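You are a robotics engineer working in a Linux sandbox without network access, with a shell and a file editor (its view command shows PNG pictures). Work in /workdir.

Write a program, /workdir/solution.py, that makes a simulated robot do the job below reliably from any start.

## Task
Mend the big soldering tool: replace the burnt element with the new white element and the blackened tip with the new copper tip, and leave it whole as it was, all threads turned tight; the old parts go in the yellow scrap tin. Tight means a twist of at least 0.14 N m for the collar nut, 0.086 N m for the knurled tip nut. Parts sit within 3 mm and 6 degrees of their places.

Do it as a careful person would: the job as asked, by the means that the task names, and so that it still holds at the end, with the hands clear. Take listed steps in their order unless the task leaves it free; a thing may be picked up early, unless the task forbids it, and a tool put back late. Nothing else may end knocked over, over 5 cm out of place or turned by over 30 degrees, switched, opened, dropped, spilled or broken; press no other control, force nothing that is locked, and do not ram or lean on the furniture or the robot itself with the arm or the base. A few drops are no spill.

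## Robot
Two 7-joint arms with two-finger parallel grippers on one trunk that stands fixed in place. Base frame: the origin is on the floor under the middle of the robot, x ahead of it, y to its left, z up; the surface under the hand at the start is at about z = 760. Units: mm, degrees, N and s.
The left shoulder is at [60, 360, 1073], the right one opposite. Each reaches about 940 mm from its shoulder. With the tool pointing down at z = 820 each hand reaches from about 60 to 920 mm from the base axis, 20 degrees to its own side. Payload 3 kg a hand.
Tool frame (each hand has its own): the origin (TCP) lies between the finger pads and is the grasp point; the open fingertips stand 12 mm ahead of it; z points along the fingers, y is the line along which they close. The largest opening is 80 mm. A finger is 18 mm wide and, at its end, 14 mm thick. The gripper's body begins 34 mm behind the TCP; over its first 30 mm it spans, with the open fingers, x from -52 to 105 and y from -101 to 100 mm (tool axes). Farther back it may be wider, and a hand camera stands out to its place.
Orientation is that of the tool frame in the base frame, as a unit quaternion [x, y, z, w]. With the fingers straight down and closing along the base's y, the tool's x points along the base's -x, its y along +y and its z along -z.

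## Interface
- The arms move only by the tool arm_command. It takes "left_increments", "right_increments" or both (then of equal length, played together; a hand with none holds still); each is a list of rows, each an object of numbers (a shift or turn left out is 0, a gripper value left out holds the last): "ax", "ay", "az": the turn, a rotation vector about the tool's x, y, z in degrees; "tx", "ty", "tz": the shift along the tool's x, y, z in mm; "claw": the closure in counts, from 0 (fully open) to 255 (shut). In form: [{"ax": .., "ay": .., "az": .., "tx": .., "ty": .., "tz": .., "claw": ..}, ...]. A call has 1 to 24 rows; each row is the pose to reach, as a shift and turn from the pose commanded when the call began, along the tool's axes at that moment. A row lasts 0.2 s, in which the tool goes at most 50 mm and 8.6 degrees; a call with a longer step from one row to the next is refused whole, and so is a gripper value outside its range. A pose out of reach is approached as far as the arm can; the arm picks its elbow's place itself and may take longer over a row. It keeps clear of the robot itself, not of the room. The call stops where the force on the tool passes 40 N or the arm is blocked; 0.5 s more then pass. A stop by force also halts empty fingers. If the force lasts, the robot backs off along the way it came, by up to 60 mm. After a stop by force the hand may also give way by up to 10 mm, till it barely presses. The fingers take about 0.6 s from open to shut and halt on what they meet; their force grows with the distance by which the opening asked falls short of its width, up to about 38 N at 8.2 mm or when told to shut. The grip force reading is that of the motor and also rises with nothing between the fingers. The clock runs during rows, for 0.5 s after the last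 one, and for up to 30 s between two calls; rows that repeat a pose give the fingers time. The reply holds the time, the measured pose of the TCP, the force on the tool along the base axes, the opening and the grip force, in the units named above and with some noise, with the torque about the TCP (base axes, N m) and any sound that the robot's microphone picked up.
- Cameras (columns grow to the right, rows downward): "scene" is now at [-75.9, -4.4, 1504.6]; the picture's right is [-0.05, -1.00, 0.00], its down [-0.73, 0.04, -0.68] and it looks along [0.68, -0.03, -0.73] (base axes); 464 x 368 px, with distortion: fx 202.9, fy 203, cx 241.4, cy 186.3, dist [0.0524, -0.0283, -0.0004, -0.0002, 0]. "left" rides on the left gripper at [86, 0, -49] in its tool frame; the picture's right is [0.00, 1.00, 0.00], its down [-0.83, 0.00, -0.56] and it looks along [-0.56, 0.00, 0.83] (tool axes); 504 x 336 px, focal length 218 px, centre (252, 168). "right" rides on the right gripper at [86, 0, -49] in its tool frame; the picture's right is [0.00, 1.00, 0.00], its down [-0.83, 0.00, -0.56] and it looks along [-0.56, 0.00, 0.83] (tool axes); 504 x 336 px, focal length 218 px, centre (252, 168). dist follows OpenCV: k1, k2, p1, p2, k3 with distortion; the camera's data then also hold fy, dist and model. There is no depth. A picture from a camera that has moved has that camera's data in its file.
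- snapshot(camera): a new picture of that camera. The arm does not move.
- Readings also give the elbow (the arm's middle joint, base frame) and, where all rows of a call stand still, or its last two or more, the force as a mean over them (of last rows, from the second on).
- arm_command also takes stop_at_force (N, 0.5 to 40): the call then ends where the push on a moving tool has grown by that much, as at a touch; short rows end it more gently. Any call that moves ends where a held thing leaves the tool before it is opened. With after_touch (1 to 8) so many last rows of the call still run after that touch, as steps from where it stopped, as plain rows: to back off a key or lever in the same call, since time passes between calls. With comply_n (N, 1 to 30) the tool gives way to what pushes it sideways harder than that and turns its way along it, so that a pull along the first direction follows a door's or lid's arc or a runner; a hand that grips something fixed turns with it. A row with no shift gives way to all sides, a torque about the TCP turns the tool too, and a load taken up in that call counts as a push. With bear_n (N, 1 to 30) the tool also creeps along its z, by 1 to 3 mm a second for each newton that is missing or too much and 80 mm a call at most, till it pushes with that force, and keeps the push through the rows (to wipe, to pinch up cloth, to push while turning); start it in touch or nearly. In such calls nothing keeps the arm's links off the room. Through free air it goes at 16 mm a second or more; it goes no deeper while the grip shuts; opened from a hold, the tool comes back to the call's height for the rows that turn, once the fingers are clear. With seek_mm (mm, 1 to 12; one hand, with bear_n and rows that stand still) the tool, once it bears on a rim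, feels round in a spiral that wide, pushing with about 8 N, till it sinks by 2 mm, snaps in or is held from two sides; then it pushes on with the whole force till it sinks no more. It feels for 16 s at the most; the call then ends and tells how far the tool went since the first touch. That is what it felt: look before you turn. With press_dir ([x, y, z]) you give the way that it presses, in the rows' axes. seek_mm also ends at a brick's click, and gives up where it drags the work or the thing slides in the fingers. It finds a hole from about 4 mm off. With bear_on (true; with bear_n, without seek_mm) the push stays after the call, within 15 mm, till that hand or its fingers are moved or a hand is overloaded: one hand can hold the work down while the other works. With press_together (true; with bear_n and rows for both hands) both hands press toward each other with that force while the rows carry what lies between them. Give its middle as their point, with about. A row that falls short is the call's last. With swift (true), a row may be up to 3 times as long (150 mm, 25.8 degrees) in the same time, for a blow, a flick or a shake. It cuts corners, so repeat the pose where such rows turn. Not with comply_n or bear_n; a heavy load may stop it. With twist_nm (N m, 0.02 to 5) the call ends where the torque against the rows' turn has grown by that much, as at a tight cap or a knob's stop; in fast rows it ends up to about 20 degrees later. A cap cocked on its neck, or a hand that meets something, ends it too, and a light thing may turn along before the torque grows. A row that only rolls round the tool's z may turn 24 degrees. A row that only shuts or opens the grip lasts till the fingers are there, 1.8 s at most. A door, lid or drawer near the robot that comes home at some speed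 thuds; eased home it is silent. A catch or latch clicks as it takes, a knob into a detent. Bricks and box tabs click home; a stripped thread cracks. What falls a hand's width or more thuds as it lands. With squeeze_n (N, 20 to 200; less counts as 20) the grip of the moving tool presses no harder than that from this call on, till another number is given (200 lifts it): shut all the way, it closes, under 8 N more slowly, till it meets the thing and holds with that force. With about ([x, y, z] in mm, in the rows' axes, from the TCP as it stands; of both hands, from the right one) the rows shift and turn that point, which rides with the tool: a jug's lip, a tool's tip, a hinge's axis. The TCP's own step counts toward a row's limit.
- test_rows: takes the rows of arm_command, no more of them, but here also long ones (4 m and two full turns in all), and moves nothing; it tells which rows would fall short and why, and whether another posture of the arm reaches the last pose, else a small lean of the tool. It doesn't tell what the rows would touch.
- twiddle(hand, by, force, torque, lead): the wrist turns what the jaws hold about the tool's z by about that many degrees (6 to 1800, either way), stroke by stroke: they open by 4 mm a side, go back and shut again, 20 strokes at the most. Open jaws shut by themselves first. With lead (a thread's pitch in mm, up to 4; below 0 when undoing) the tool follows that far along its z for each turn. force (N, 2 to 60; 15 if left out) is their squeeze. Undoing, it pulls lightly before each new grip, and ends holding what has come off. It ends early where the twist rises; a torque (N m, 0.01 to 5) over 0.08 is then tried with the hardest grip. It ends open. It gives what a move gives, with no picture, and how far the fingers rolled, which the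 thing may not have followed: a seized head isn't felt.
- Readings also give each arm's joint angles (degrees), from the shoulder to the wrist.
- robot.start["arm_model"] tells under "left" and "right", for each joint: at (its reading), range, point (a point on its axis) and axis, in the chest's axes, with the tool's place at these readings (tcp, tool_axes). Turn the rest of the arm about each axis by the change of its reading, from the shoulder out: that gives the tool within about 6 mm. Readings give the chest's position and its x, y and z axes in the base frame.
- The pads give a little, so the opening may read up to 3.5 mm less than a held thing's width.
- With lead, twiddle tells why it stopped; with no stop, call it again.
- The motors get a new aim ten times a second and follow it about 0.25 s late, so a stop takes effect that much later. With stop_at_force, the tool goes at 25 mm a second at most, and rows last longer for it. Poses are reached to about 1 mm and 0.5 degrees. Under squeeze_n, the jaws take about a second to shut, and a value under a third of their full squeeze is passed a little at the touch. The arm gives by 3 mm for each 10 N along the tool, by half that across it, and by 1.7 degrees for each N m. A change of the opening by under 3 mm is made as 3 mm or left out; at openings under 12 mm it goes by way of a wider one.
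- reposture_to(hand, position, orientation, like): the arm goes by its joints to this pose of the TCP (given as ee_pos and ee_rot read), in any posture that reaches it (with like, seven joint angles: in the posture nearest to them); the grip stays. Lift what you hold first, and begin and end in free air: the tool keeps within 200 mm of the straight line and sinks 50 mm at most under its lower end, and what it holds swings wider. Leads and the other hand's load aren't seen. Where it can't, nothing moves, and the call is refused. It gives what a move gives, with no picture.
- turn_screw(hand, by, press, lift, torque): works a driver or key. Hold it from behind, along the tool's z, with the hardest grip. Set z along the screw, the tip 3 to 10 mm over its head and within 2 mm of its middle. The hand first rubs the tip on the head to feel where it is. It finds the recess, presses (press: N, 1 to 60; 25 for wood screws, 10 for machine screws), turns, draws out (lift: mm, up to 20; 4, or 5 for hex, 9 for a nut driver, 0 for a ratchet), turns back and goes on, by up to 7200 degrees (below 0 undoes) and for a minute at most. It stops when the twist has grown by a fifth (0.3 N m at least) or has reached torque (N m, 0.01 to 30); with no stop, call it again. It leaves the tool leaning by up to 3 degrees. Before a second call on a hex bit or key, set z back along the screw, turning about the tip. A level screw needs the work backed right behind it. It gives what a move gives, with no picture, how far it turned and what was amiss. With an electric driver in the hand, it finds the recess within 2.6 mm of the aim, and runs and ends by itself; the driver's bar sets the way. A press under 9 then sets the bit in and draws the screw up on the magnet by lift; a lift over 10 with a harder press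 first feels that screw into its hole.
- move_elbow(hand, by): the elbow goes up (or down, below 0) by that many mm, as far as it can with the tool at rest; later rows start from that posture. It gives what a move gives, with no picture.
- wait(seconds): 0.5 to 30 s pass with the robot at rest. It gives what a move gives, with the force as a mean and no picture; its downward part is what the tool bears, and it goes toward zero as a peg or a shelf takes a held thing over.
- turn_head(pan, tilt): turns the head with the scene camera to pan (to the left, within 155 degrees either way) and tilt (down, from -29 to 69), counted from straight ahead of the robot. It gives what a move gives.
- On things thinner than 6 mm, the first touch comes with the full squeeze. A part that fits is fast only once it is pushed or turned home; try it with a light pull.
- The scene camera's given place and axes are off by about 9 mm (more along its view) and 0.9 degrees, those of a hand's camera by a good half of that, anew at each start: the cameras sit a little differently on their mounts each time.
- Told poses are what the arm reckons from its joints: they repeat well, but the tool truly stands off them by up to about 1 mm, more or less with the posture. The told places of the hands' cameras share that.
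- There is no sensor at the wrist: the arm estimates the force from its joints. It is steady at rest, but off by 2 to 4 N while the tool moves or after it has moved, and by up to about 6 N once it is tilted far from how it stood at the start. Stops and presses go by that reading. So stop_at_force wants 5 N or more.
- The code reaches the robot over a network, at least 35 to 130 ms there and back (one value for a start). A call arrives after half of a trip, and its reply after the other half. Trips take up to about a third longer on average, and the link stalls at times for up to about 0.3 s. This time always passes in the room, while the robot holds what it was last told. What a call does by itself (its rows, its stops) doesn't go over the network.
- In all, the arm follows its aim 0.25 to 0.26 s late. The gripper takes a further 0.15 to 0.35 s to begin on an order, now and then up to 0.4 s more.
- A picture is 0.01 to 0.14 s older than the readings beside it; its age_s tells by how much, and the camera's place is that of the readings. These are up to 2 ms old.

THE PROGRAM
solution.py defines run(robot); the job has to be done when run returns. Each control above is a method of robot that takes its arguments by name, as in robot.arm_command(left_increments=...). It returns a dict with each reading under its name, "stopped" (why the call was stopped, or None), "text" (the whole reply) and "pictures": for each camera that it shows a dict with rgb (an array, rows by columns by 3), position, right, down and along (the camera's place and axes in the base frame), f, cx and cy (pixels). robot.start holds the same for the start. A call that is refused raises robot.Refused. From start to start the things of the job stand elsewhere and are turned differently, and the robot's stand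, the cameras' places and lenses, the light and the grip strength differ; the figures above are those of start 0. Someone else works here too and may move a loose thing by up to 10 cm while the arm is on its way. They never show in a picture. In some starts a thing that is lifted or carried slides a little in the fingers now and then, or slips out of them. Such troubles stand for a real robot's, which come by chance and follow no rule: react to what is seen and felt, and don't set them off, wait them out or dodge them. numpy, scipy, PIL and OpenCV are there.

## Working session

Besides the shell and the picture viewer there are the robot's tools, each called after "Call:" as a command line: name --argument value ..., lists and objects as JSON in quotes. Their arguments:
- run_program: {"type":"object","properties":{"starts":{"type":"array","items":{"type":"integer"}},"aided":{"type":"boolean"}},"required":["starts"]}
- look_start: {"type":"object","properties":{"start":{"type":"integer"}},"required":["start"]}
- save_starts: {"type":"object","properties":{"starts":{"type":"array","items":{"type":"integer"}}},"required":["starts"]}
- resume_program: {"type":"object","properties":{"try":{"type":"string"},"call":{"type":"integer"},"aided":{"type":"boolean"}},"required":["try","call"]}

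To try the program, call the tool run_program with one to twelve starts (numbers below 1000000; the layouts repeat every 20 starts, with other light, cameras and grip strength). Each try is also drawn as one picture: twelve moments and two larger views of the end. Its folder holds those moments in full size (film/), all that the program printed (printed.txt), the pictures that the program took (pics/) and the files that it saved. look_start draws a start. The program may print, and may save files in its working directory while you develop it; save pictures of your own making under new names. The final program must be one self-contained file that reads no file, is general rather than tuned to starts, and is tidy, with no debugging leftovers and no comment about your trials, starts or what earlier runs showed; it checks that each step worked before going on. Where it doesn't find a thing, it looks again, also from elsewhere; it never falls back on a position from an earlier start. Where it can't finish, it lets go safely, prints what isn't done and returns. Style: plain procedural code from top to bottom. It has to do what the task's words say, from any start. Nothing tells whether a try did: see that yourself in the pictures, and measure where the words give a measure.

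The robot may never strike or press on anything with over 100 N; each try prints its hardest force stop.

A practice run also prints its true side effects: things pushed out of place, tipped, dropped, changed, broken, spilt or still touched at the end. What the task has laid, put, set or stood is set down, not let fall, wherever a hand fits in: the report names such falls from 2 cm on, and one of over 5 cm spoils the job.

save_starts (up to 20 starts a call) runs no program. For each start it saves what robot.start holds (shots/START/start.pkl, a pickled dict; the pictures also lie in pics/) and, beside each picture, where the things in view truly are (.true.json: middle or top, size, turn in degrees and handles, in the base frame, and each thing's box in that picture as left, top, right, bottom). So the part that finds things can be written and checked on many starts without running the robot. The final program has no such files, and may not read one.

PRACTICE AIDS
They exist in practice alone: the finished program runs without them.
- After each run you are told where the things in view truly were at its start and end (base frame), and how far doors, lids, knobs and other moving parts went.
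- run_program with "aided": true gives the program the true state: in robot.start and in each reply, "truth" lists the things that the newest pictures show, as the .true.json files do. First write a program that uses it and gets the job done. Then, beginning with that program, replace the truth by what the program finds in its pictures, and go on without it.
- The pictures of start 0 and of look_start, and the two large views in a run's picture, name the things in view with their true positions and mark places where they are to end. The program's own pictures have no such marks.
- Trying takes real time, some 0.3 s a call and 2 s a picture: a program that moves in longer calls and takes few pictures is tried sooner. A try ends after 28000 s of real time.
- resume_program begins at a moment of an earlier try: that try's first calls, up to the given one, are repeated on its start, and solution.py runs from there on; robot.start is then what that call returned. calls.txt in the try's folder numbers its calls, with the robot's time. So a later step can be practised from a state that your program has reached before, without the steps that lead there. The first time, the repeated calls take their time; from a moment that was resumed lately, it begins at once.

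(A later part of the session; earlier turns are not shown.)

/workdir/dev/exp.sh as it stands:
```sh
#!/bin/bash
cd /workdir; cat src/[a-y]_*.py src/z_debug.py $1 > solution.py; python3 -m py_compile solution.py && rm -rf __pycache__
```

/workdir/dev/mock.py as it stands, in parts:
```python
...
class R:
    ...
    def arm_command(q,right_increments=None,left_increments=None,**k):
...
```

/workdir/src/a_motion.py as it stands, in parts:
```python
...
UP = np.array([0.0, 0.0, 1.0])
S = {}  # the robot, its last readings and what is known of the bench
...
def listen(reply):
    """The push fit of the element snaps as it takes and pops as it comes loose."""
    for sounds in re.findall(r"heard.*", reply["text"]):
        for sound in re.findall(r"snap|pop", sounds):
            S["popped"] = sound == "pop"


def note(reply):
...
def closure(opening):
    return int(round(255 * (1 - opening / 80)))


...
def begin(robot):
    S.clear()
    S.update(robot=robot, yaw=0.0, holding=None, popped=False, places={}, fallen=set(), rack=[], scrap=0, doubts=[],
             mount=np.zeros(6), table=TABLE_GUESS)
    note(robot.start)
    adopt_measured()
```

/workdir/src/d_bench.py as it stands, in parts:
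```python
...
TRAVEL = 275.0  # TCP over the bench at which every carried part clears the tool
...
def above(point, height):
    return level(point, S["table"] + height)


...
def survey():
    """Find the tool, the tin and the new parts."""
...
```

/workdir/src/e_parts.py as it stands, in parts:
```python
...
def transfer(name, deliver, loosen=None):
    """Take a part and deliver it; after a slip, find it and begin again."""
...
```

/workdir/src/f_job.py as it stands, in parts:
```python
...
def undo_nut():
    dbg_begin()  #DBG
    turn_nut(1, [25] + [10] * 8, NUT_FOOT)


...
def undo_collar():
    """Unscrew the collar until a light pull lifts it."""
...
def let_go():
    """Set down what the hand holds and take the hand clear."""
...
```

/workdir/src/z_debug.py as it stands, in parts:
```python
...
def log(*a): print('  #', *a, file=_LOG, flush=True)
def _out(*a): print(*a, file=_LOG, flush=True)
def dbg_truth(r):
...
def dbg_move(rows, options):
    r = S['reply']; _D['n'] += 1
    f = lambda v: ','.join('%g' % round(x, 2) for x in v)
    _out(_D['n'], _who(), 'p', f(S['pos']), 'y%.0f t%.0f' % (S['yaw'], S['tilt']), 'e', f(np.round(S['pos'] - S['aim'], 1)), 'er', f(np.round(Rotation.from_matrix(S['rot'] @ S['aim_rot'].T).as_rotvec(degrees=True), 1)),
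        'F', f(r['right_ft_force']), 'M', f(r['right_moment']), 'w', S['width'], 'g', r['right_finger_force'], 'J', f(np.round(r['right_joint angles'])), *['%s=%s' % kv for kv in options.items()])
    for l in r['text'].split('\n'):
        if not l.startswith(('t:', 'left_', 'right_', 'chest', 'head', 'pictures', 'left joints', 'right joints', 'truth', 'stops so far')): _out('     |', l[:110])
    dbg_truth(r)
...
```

```bash
cd /workdir && cat > dev/droptest.py <<'EOF'

# ---- practice experiment: let parts go on purpose during the lift, then recover them
import traceback as _tb
_rng = np.random.default_rng(int(_time.time() * 1000) % 100000)
_go0 = go
_drop = {}
def go(point, yaw=None, tilt=None, **options):
    if _sys._getframe(1).f_code.co_name == 'take' and S['holding'] in _drop and options.get('step') == 25:
        h = _drop.pop(S['holding'])
        log('FORCED SLIP', S['holding'], '%.0f' % h)
        _go0(S['aim'] + h * UP, step=25)
        w = S['width']
        S['tilt0'] = S['tilt']
        _go0(S['aim'] + 2 * UP, S['yaw'], S['tilt'] + _rng.choice([-1, 1]) * _rng.uniform(8, 25), step=25)
        r = S['robot'].arm_command(right_increments=[{'claw': closure(w + 6)}]); listen(r); dbg_truth(r)
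        note(S['robot'].arm_command(right_increments=[{'claw': 255}])); dbg_move([], {})
        name, S['holding'] = S['holding'], None
        _go0(S['aim'] + 30 * UP, S['yaw'], S['tilt0'])
        _go0(above(S['aim'], TRAVEL), step=25)
        S['holding'] = name
        raise Dropped
    return _go0(point, yaw, tilt, **options)
def _test(name):
    _drop[name] = _rng.uniform(1, 25)
    log('TEST', name)
    try:
        transfer(name, park); log('TESTOK', name)
    except Exception as e:
        log('TESTFAIL', name, repr(e)); _out(_tb.format_exc())
        let_go()
def run(robot):
    begin(robot)
    try:
        survey(); undo_nut()
        transfer('tip nut', park, undo_nut_further); _test('tip nut')
        transfer('sleeve', park); _test('sleeve')
        transfer('old tip', scrap)
        _test('new tip')
        undo_collar(); transfer('barrel', park, undo_collar); _test('barrel')
        transfer('spacer', park); _test('spacer')
        _test('new element')
    except Exception as e:
        log('GIVEUP', repr(e)); _out(_tb.format_exc())
EOF
dev/exp.sh dev/droptest.py; cat dev/short.py dev/v1.py dev/lib.py dev/mont.py; nproc
```

```text
import sys,re
for l in open(sys.argv[1]):
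    m=re.match(r'(\d+) (\S+) p (\S+) (\S+) (\S+) e (\S+) er (\S+) F (\S+) M (\S+) w (\S+) g (\S+)(.*)',l)
    if m: print(m[1],m[3],'e',m[6],'F',m[8],'M',m[9],'w',m[10],m[12])
    elif l.startswith('      T'):
        k=[x for x in l.split() if x.startswith(tuple(sys.argv[2:]))]
        if k: print('     ',*k)
    else: print(l.rstrip()[:70])
from lib import *
import collections
def pk(run):
    f=open(f'/workdir/runs/{run}/views.pk','rb')
    while True:
        try: p=pickle.load(f)
        except EOFError: return
        p['rgb']=cv2.imdecode(p['png'],1); yield p
def tin_filling(view, tin, yaw):
    spots = grid(50, 2.0)
    spots = spots[np.abs(spots[:, 1]) <= 28]
    floor = tin + 8 * UP + spots[:, :1] * heading(yaw) + spots[:, 1:2] * heading(yaw + 90)
    y = sample(yellowness(view), project(view, floor[None]))[0]
    return 4 * np.sum(y < 0.5 * np.percentile(y, 75)), round(float(np.percentile(y,75)),2)
if __name__=='__main__':
  D=collections.defaultdict(list)
  for d in sorted(glob.glob('/workdir/runs/02[45]*')):
    run=os.path.basename(d); o=[]
    for p in pk(run):
        s=p['S']
        if 'check_hold' in p['who']:
            v=prepared(p,s['mount']); n=s['holding']
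            sh={'barrel':HANGING_BARREL,'new element':SHAPES['element'],'new tip':SHAPES['tip']}.get(n) or SHAPES[n]
            ft=s['pos']+s['rot']@s['held foot']
            z,m=height_of([v],sh,ft,14); z0,m0=height_of([v],sh,ft,2)
            D[n].append('%.1f/%.2f'%(z-ft[2],m)+('' if abs(z-ft[2])<2 else '(%.2f)'%m0))
        if 'find_tin' in p['who']:
            v=prepared(p,s['mount']); t,y,m=spot_tin([v],level(s['tin'],s['table']),130); o.append((tin_filling(v,t,y),round(m,2)))
    print(run,*o)
  for k,v in D.items(): print(k,*v)
import sys,re,os,time
sys.path.insert(0,'/workdir/dev')
from vload import views as calviews,STARTS,mont,runpic,pickle,glob,json
for _f in sorted(glob.glob('/workdir/src/[a-c]_*.py')): exec(open(_f).read())
np.set_printoptions(precision=2,suppress=True,linewidth=200)
def runviews(run):
    "hand pictures of an aided run with the truth at that time"
    T={};out=[];pend=None
    for l in open(f'/workdir/runs/{run}/log.txt'):
        if l.startswith('      T '):
            for m in re.finditer(r'(\S+):(-?\d+),(-?\d+),(-?\d+)-(-?\d+)/(-?\d+)/(-?\d+)',l): T[m[1]]=tuple(map(int,m.groups()[1:]))
            if pend is not None: pend['truth']=dict(T)
            pend=None
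        elif ' snap right' in l: pend=dict(truth=dict(T),last=last); out.append(pend)
        elif re.match(r'\d+ \S+ p ',l): last=l.strip(); pend=None
    ns=sorted(int(os.path.basename(f)[:3]) for f in glob.glob(f'/workdir/runs/{run}/pics/*_right.png'))[1:]
    return [dict(runpic(run,n),n=n,**o) for n,o in zip(ns,out)]
def draw(view,shape,foot,axis=UP,k=5,half=45,col=(255,0,0)):
    pts,_=outline(shape,foot,axis,view['eye']); q=project(view,pts); c=np.round((q.min(0)+q.max(0))/2).astype(int)
    im=cv2.copyMakeBorder(view['rgb'],200,200,200,200,0)[c[1]+200-half:c[1]+200+half,c[0]+200-half:c[0]+200+half]
    im=cv2.resize(im,None,fx=k,fy=k,interpolation=cv2.INTER_CUBIC)
    for p in q: cv2.circle(im,tuple(np.round((p-c+half+.5)*k-.5).astype(int).tolist()),1,col,-1)
    return im[::-1,::-1].copy()
import sys,cv2,numpy as np,os
# usage: mont.py out scale cols [crop=x0,y0,x1,y1] files...
out,scale,cols=sys.argv[1],float(sys.argv[2]),int(sys.argv[3])
fs=sys.argv[4:];crop=None
if fs[0].startswith('crop='): crop=list(map(int,fs[0][5:].split(',')));fs=fs[1:]
ims=[]
for f in fs:
    im=cv2.imread(f)
    if "rot" in os.environ: im=im[::-1,::-1]
    if crop: im=im[crop[1]:crop[3],crop[0]:crop[2]]
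    im=cv2.resize(im,None,fx=scale,fy=scale,interpolation=cv2.INTER_CUBIC)
    cv2.putText(im,os.path.basename(f)[:-4],(3,14),0,0.5,(0,0,255),1)
    ims.append(im)
h=max(i.shape[0] for i in ims);w=max(i.shape[1] for i in ims)
ims=[cv2.copyMakeBorder(i,0,h-i.shape[0],0,w-i.shape[1],0) for i in ims]
while len(ims)%cols: ims.append(ims[0]*0)
cv2.imwrite(out,np.vstack([np.hstack(ims[i:i+cols]) for i in range(0,len(ims),cols)]))
2
```

Call:
run_program --starts '[200,201,202,204]' --aided true

```text
start 200: the program ran to its end; ended at 3373 s after 1290 calls; force stops 0; side effects: bi nut on the floor; picture: runs/048_start200/film.png
truly, at the start (base frame, mm): steel barrel middle [566.0, -141.0, 907.0], turned -135.0 degrees; vented heat shield middle [566.0, -141.0, 894.0], turned -135.0 degrees; copper tip middle [686.0, -64.0, 790.0], turned 45.0 degrees; tip sleeve middle [566.0, -141.0, 949.0], turned -135.0 degrees; white element middle [658.0, -92.0, 793.0], turned 45.0 degrees; collar nut middle [566.0, -141.0, 867.0], turned -135.0 degrees; knurled tip nut middle [566.0, -141.0, 936.0], turned -135.0 degrees; blackened tip middle [566.0, -141.0, 951.0], turned -135.0 degrees; scrap top [534.0, -53.0, 764.0], turned 58.0 degrees; soldering tool leaflet middle [691.0, -305.0, 888.0], turned -135.0 degrees; yellow scrap tin middle [534.0, -53.0, 771.0], turned 58.0 degrees; black plant pot middle [976.0, -484.0, 1055.0], turned 50.0 degrees; black plant pot middle [976.0, -484.0, 1045.0], turned 80.0 degrees; black plant pot middle [976.0, -484.0, 1035.0], turned 50.0 degrees; black plant pot middle [976.0, -484.0, 1025.0], turned 110.0 degrees; black plant pot middle [976.0, -484.0, 1015.0], turned 80.0 degrees
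truly, at the end (base frame, mm): ceramic spacer middle [441.0, -154.0, 768.0], turned -55.0 degrees; steel barrel middle [477.0, -294.0, 791.0], turned -104.0 degrees; vented heat shield middle [477.0, -293.0, 778.0], turned -112.0 degrees; copper tip middle [630.0, -47.0, 765.0], turned -23.0 degrees; tip sleeve middle [392.0, -221.0, 766.0], turned -155.0 degrees; white element middle [643.0, -112.0, 778.0], turned -89.0 degrees; collar nut middle [476.0, -294.0, 776.0], turned 127.0 degrees; knurled tip nut middle [-66.0, -1296.0, 10.0], turned -148.0 degrees; burnt element middle [566.0, -141.0, 883.0], turned -133.0 degrees; blackened tip middle [540.0, -41.0, 769.0], turned -34.0 degrees; scrap top [534.0, -53.0, 764.0], turned 58.0 degrees; yellow scrap tin middle [534.0, -53.0, 771.0], turned 58.0 degrees
truly, parts that move: dispenser cold tap lever turns from 0 (shut) to 25 (open) degrees: -0 at the start, -0 to -0 on the way, -0 at the end; dispenser hot tap lever turns from 0 (shut) to 25 (open) degrees: -0 at the start, -0 to -0 on the way, -0 at the end

start 201: the program ran to its end; ended at 2178 s after 1109 calls; force stops 1, the hardest at 40 N; side effects: bi nut on the floor; dispenser was pushed out of place; dispenser is still touched; picture: runs/048_start201/film.png
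truly, at the start (base frame, mm): steel barrel middle [495.0, -71.0, 907.0], turned -135.0 degrees; vented heat shield middle [495.0, -71.0, 894.0], turned -135.0 degrees; copper tip middle [615.0, 7.0, 790.0], turned 45.0 degrees; tip sleeve middle [495.0, -71.0, 949.0], turned -135.0 degrees; white element middle [587.0, -21.0, 793.0], turned 45.0 degrees; collar nut middle [495.0, -71.0, 867.0], turned -135.0 degrees; knurled tip nut middle [495.0, -71.0, 936.0], turned -135.0 degrees; blackened tip middle [495.0, -71.0, 951.0], turned -135.0 degrees; scrap top [547.0, 71.0, 764.0], turned -7.0 degrees; dispenser cold tap lever middle [832.0, -18.0, 1021.0], turned to -0.0 degrees (shut 0.0, open 25.0); dispenser hot tap lever middle [909.0, 59.0, 1021.0], turned to -0.0 degrees (shut 0.0, open 25.0); soldering tool leaflet middle [620.0, -234.0, 888.0], turned -135.0 degrees; white water dispenser middle [953.0, -62.0, 1056.0], turned 45.0 degrees; yellow scrap tin middle [547.0, 71.0, 771.0], turned -7.0 degrees
truly, at the end (base frame, mm): ceramic spacer middle [359.0, -187.0, 768.0], turned -68.0 degrees; steel barrel middle [408.0, -223.0, 791.0], turned 12.0 degrees; vented heat shield middle [407.0, -223.0, 778.0], turned -11.0 degrees; copper tip middle [663.0, -10.0, 765.0], turned 97.0 degrees; tip sleeve middle [488.0, -208.0, 766.0], turned 20.0 degrees; white element middle [646.0, -2.0, 766.0], turned -57.0 degrees; collar nut middle [407.0, -222.0, 776.0], turned -101.0 degrees; burnt element middle [495.0, -71.0, 883.0], turned -135.0 degrees; blackened tip middle [541.0, 83.0, 769.0], turned 57.0 degrees; scrap top [547.0, 71.0, 764.0], turned -7.0 degrees; dispenser cold tap lever middle [862.0, 76.0, 1021.0], turned to -0.0 degrees (shut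 0.0, open 25.0); white water dispenser middle [959.0, -9.0, 1056.0], turned 23.0 degrees; soldering tool leaflet middle [620.0, -234.0, 888.0], turned -135.0 degrees; yellow scrap tin middle [547.0, 71.0, 771.0], turned -7.0 degrees; dispenser hot tap lever middle [963.0, 120.0, 1021.0], turned to -0.0 degrees (shut 0.0, open 25.0)
truly, parts that move: dispenser cold tap lever turns from 0 (shut) to 25 (open) degrees: -0 at the start, -0 to -0 on the way, -0 at the end; dispenser hot tap lever turns from 0 (shut) to 25 (open) degrees: -0 at the start, -0 to -0 on the way, -0 at the end

start 202: the program ran to its end; ended at 1410 s after 770 calls; force stops 2, the hardest at 40 N; side effects: bi sleeve on the floor; dispenser is still touched; picture: runs/048_start202/film.png
truly, at the start (base frame, mm): steel barrel middle [450.0, -50.0, 907.0], turned -90.0 degrees; vented heat shield middle [450.0, -50.0, 894.0], turned -90.0 degrees; copper tip middle [480.0, 90.0, 790.0], turned 90.0 degrees; tip sleeve middle [450.0, -50.0, 949.0], turned -90.0 degrees; white element middle [480.0, 50.0, 793.0], turned 90.0 degrees; collar nut middle [450.0, -50.0, 867.0], turned -90.0 degrees; knurled tip nut middle [450.0, -50.0, 936.0], turned -90.0 degrees; blackened tip middle [450.0, -50.0, 951.0], turned -90.0 degrees; scrap top [409.0, 143.0, 764.0], turned -96.0 degrees; dispenser cold tap lever middle [651.0, 225.0, 1021.0], turned to -0.0 degrees (shut 0.0, open 25.0); dispenser hot tap lever middle [651.0, 335.0, 1021.0], turned to -0.0 degrees (shut 0.0, open 25.0); white water dispenser middle [768.0, 280.0, 1056.0], turned 90.0 degrees; soldering tool leaflet middle [654.0, -77.0, 888.0], turned -90.0 degrees
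truly, at the end (base frame, mm): ceramic spacer middle [346.0, -195.0, 768.0], turned 172.0 degrees; steel barrel middle [495.0, -219.0, 791.0], turned -75.0 degrees; vented heat shield middle [495.0, -219.0, 778.0], turned -63.0 degrees; copper tip middle [527.0, 112.0, 765.0], turned -27.0 degrees; tip sleeve middle [350.0, -740.0, 6.0], turned -101.0 degrees; white element middle [438.0, 68.0, 766.0], turned -35.0 degrees; collar nut middle [495.0, -219.0, 776.0], turned -178.0 degrees; knurled tip nut middle [392.0, -230.0, 768.0], turned -91.0 degrees; burnt element middle [450.0, -50.0, 883.0], turned -90.0 degrees; blackened tip middle [411.0, 156.0, 769.0], turned -14.0 degrees; scrap top [409.0, 143.0, 764.0], turned -96.0 degrees; dispenser cold tap lever middle [612.0, 286.0, 1021.0], turned to -0.0 degrees (shut 0.0, open 25.0); white water dispenser middle [739.0, 310.0, 1056.0], turned 76.0 degrees; dispenser hot tap lever middle [639.0, 393.0, 1021.0], turned to -0.0 degrees (shut 0.0, open 25.0); soldering tool leaflet middle [654.0, -77.0, 888.0], turned -90.0 degrees; yellow scrap tin middle [409.0, 143.0, 771.0], turned -96.0 degrees
truly, parts that move: dispenser cold tap lever turns from 0 (shut) to 25 (open) degrees: -0 at the start, -0 to -0 on the way, -0 at the end; dispenser hot tap lever turns from 0 (shut) to 25 (open) degrees: -0 at the start, -0 to -0 on the way, -0 at the end

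start 204: the program ran to its end; ended at 1238 s after 618 calls; force stops 0; side effects: bi nut on the floor; picture: runs/048_start204/film.png
truly, at the start (base frame, mm): steel barrel middle [601.0, -106.0, 907.0], turned -135.0 degrees; vented heat shield middle [601.0, -106.0, 894.0], turned -135.0 degrees; copper tip middle [721.0, -28.0, 790.0], turned 45.0 degrees; tip sleeve middle [601.0, -106.0, 949.0], turned -135.0 degrees; white element middle [693.0, -57.0, 793.0], turned 45.0 degrees; collar nut middle [601.0, -106.0, 867.0], turned -135.0 degrees; knurled tip nut middle [601.0, -106.0, 936.0], turned -135.0 degrees; blackened tip middle [601.0, -106.0, 951.0], turned -135.0 degrees; scrap top [660.0, 35.0, 764.0], turned 151.0 degrees; soldering tool leaflet middle [726.0, -269.0, 888.0], turned -135.0 degrees; yellow scrap tin middle [660.0, 35.0, 771.0], turned 151.0 degrees; dispenser cold tap lever middle [938.0, -54.0, 1021.0], turned to -0.0 degrees (shut 0.0, open 25.0)
truly, at the end (base frame, mm): steel barrel middle [600.0, -106.0, 907.0], turned -116.0 degrees; vented heat shield middle [601.0, -106.0, 894.0], turned -116.0 degrees; copper tip middle [721.0, -28.0, 790.0], turned 45.0 degrees; tip sleeve middle [600.0, -107.0, 949.0], turned -126.0 degrees; white element middle [693.0, -57.0, 793.0], turned 45.0 degrees; collar nut middle [601.0, -106.0, 867.0], turned -135.0 degrees; knurled tip nut middle [128.0, -1975.0, 10.0], turned -90.0 degrees; blackened tip middle [600.0, -106.0, 951.0], turned -118.0 degrees; scrap top [660.0, 35.0, 764.0], turned 151.0 degrees; yellow scrap tin middle [660.0, 35.0, 771.0], turned 151.0 degrees; dispenser cold tap lever middle [938.0, -54.0, 1021.0], turned to -0.0 degrees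 (shut 0.0, open 25.0); dispenser hot tap lever middle [1015.0, 24.0, 1021.0], turned to -0.0 degrees (shut 0.0, open 25.0)
truly, parts that move: dispenser cold tap lever turns from 0 (shut) to 25 (open) degrees: -0 at the start, -0 to -0 on the way, -0 at the end; dispenser hot tap lever turns from 0 (shut) to 25 (open) degrees: -0 at the start, -0 to -0 on the way, -0 at the end
```

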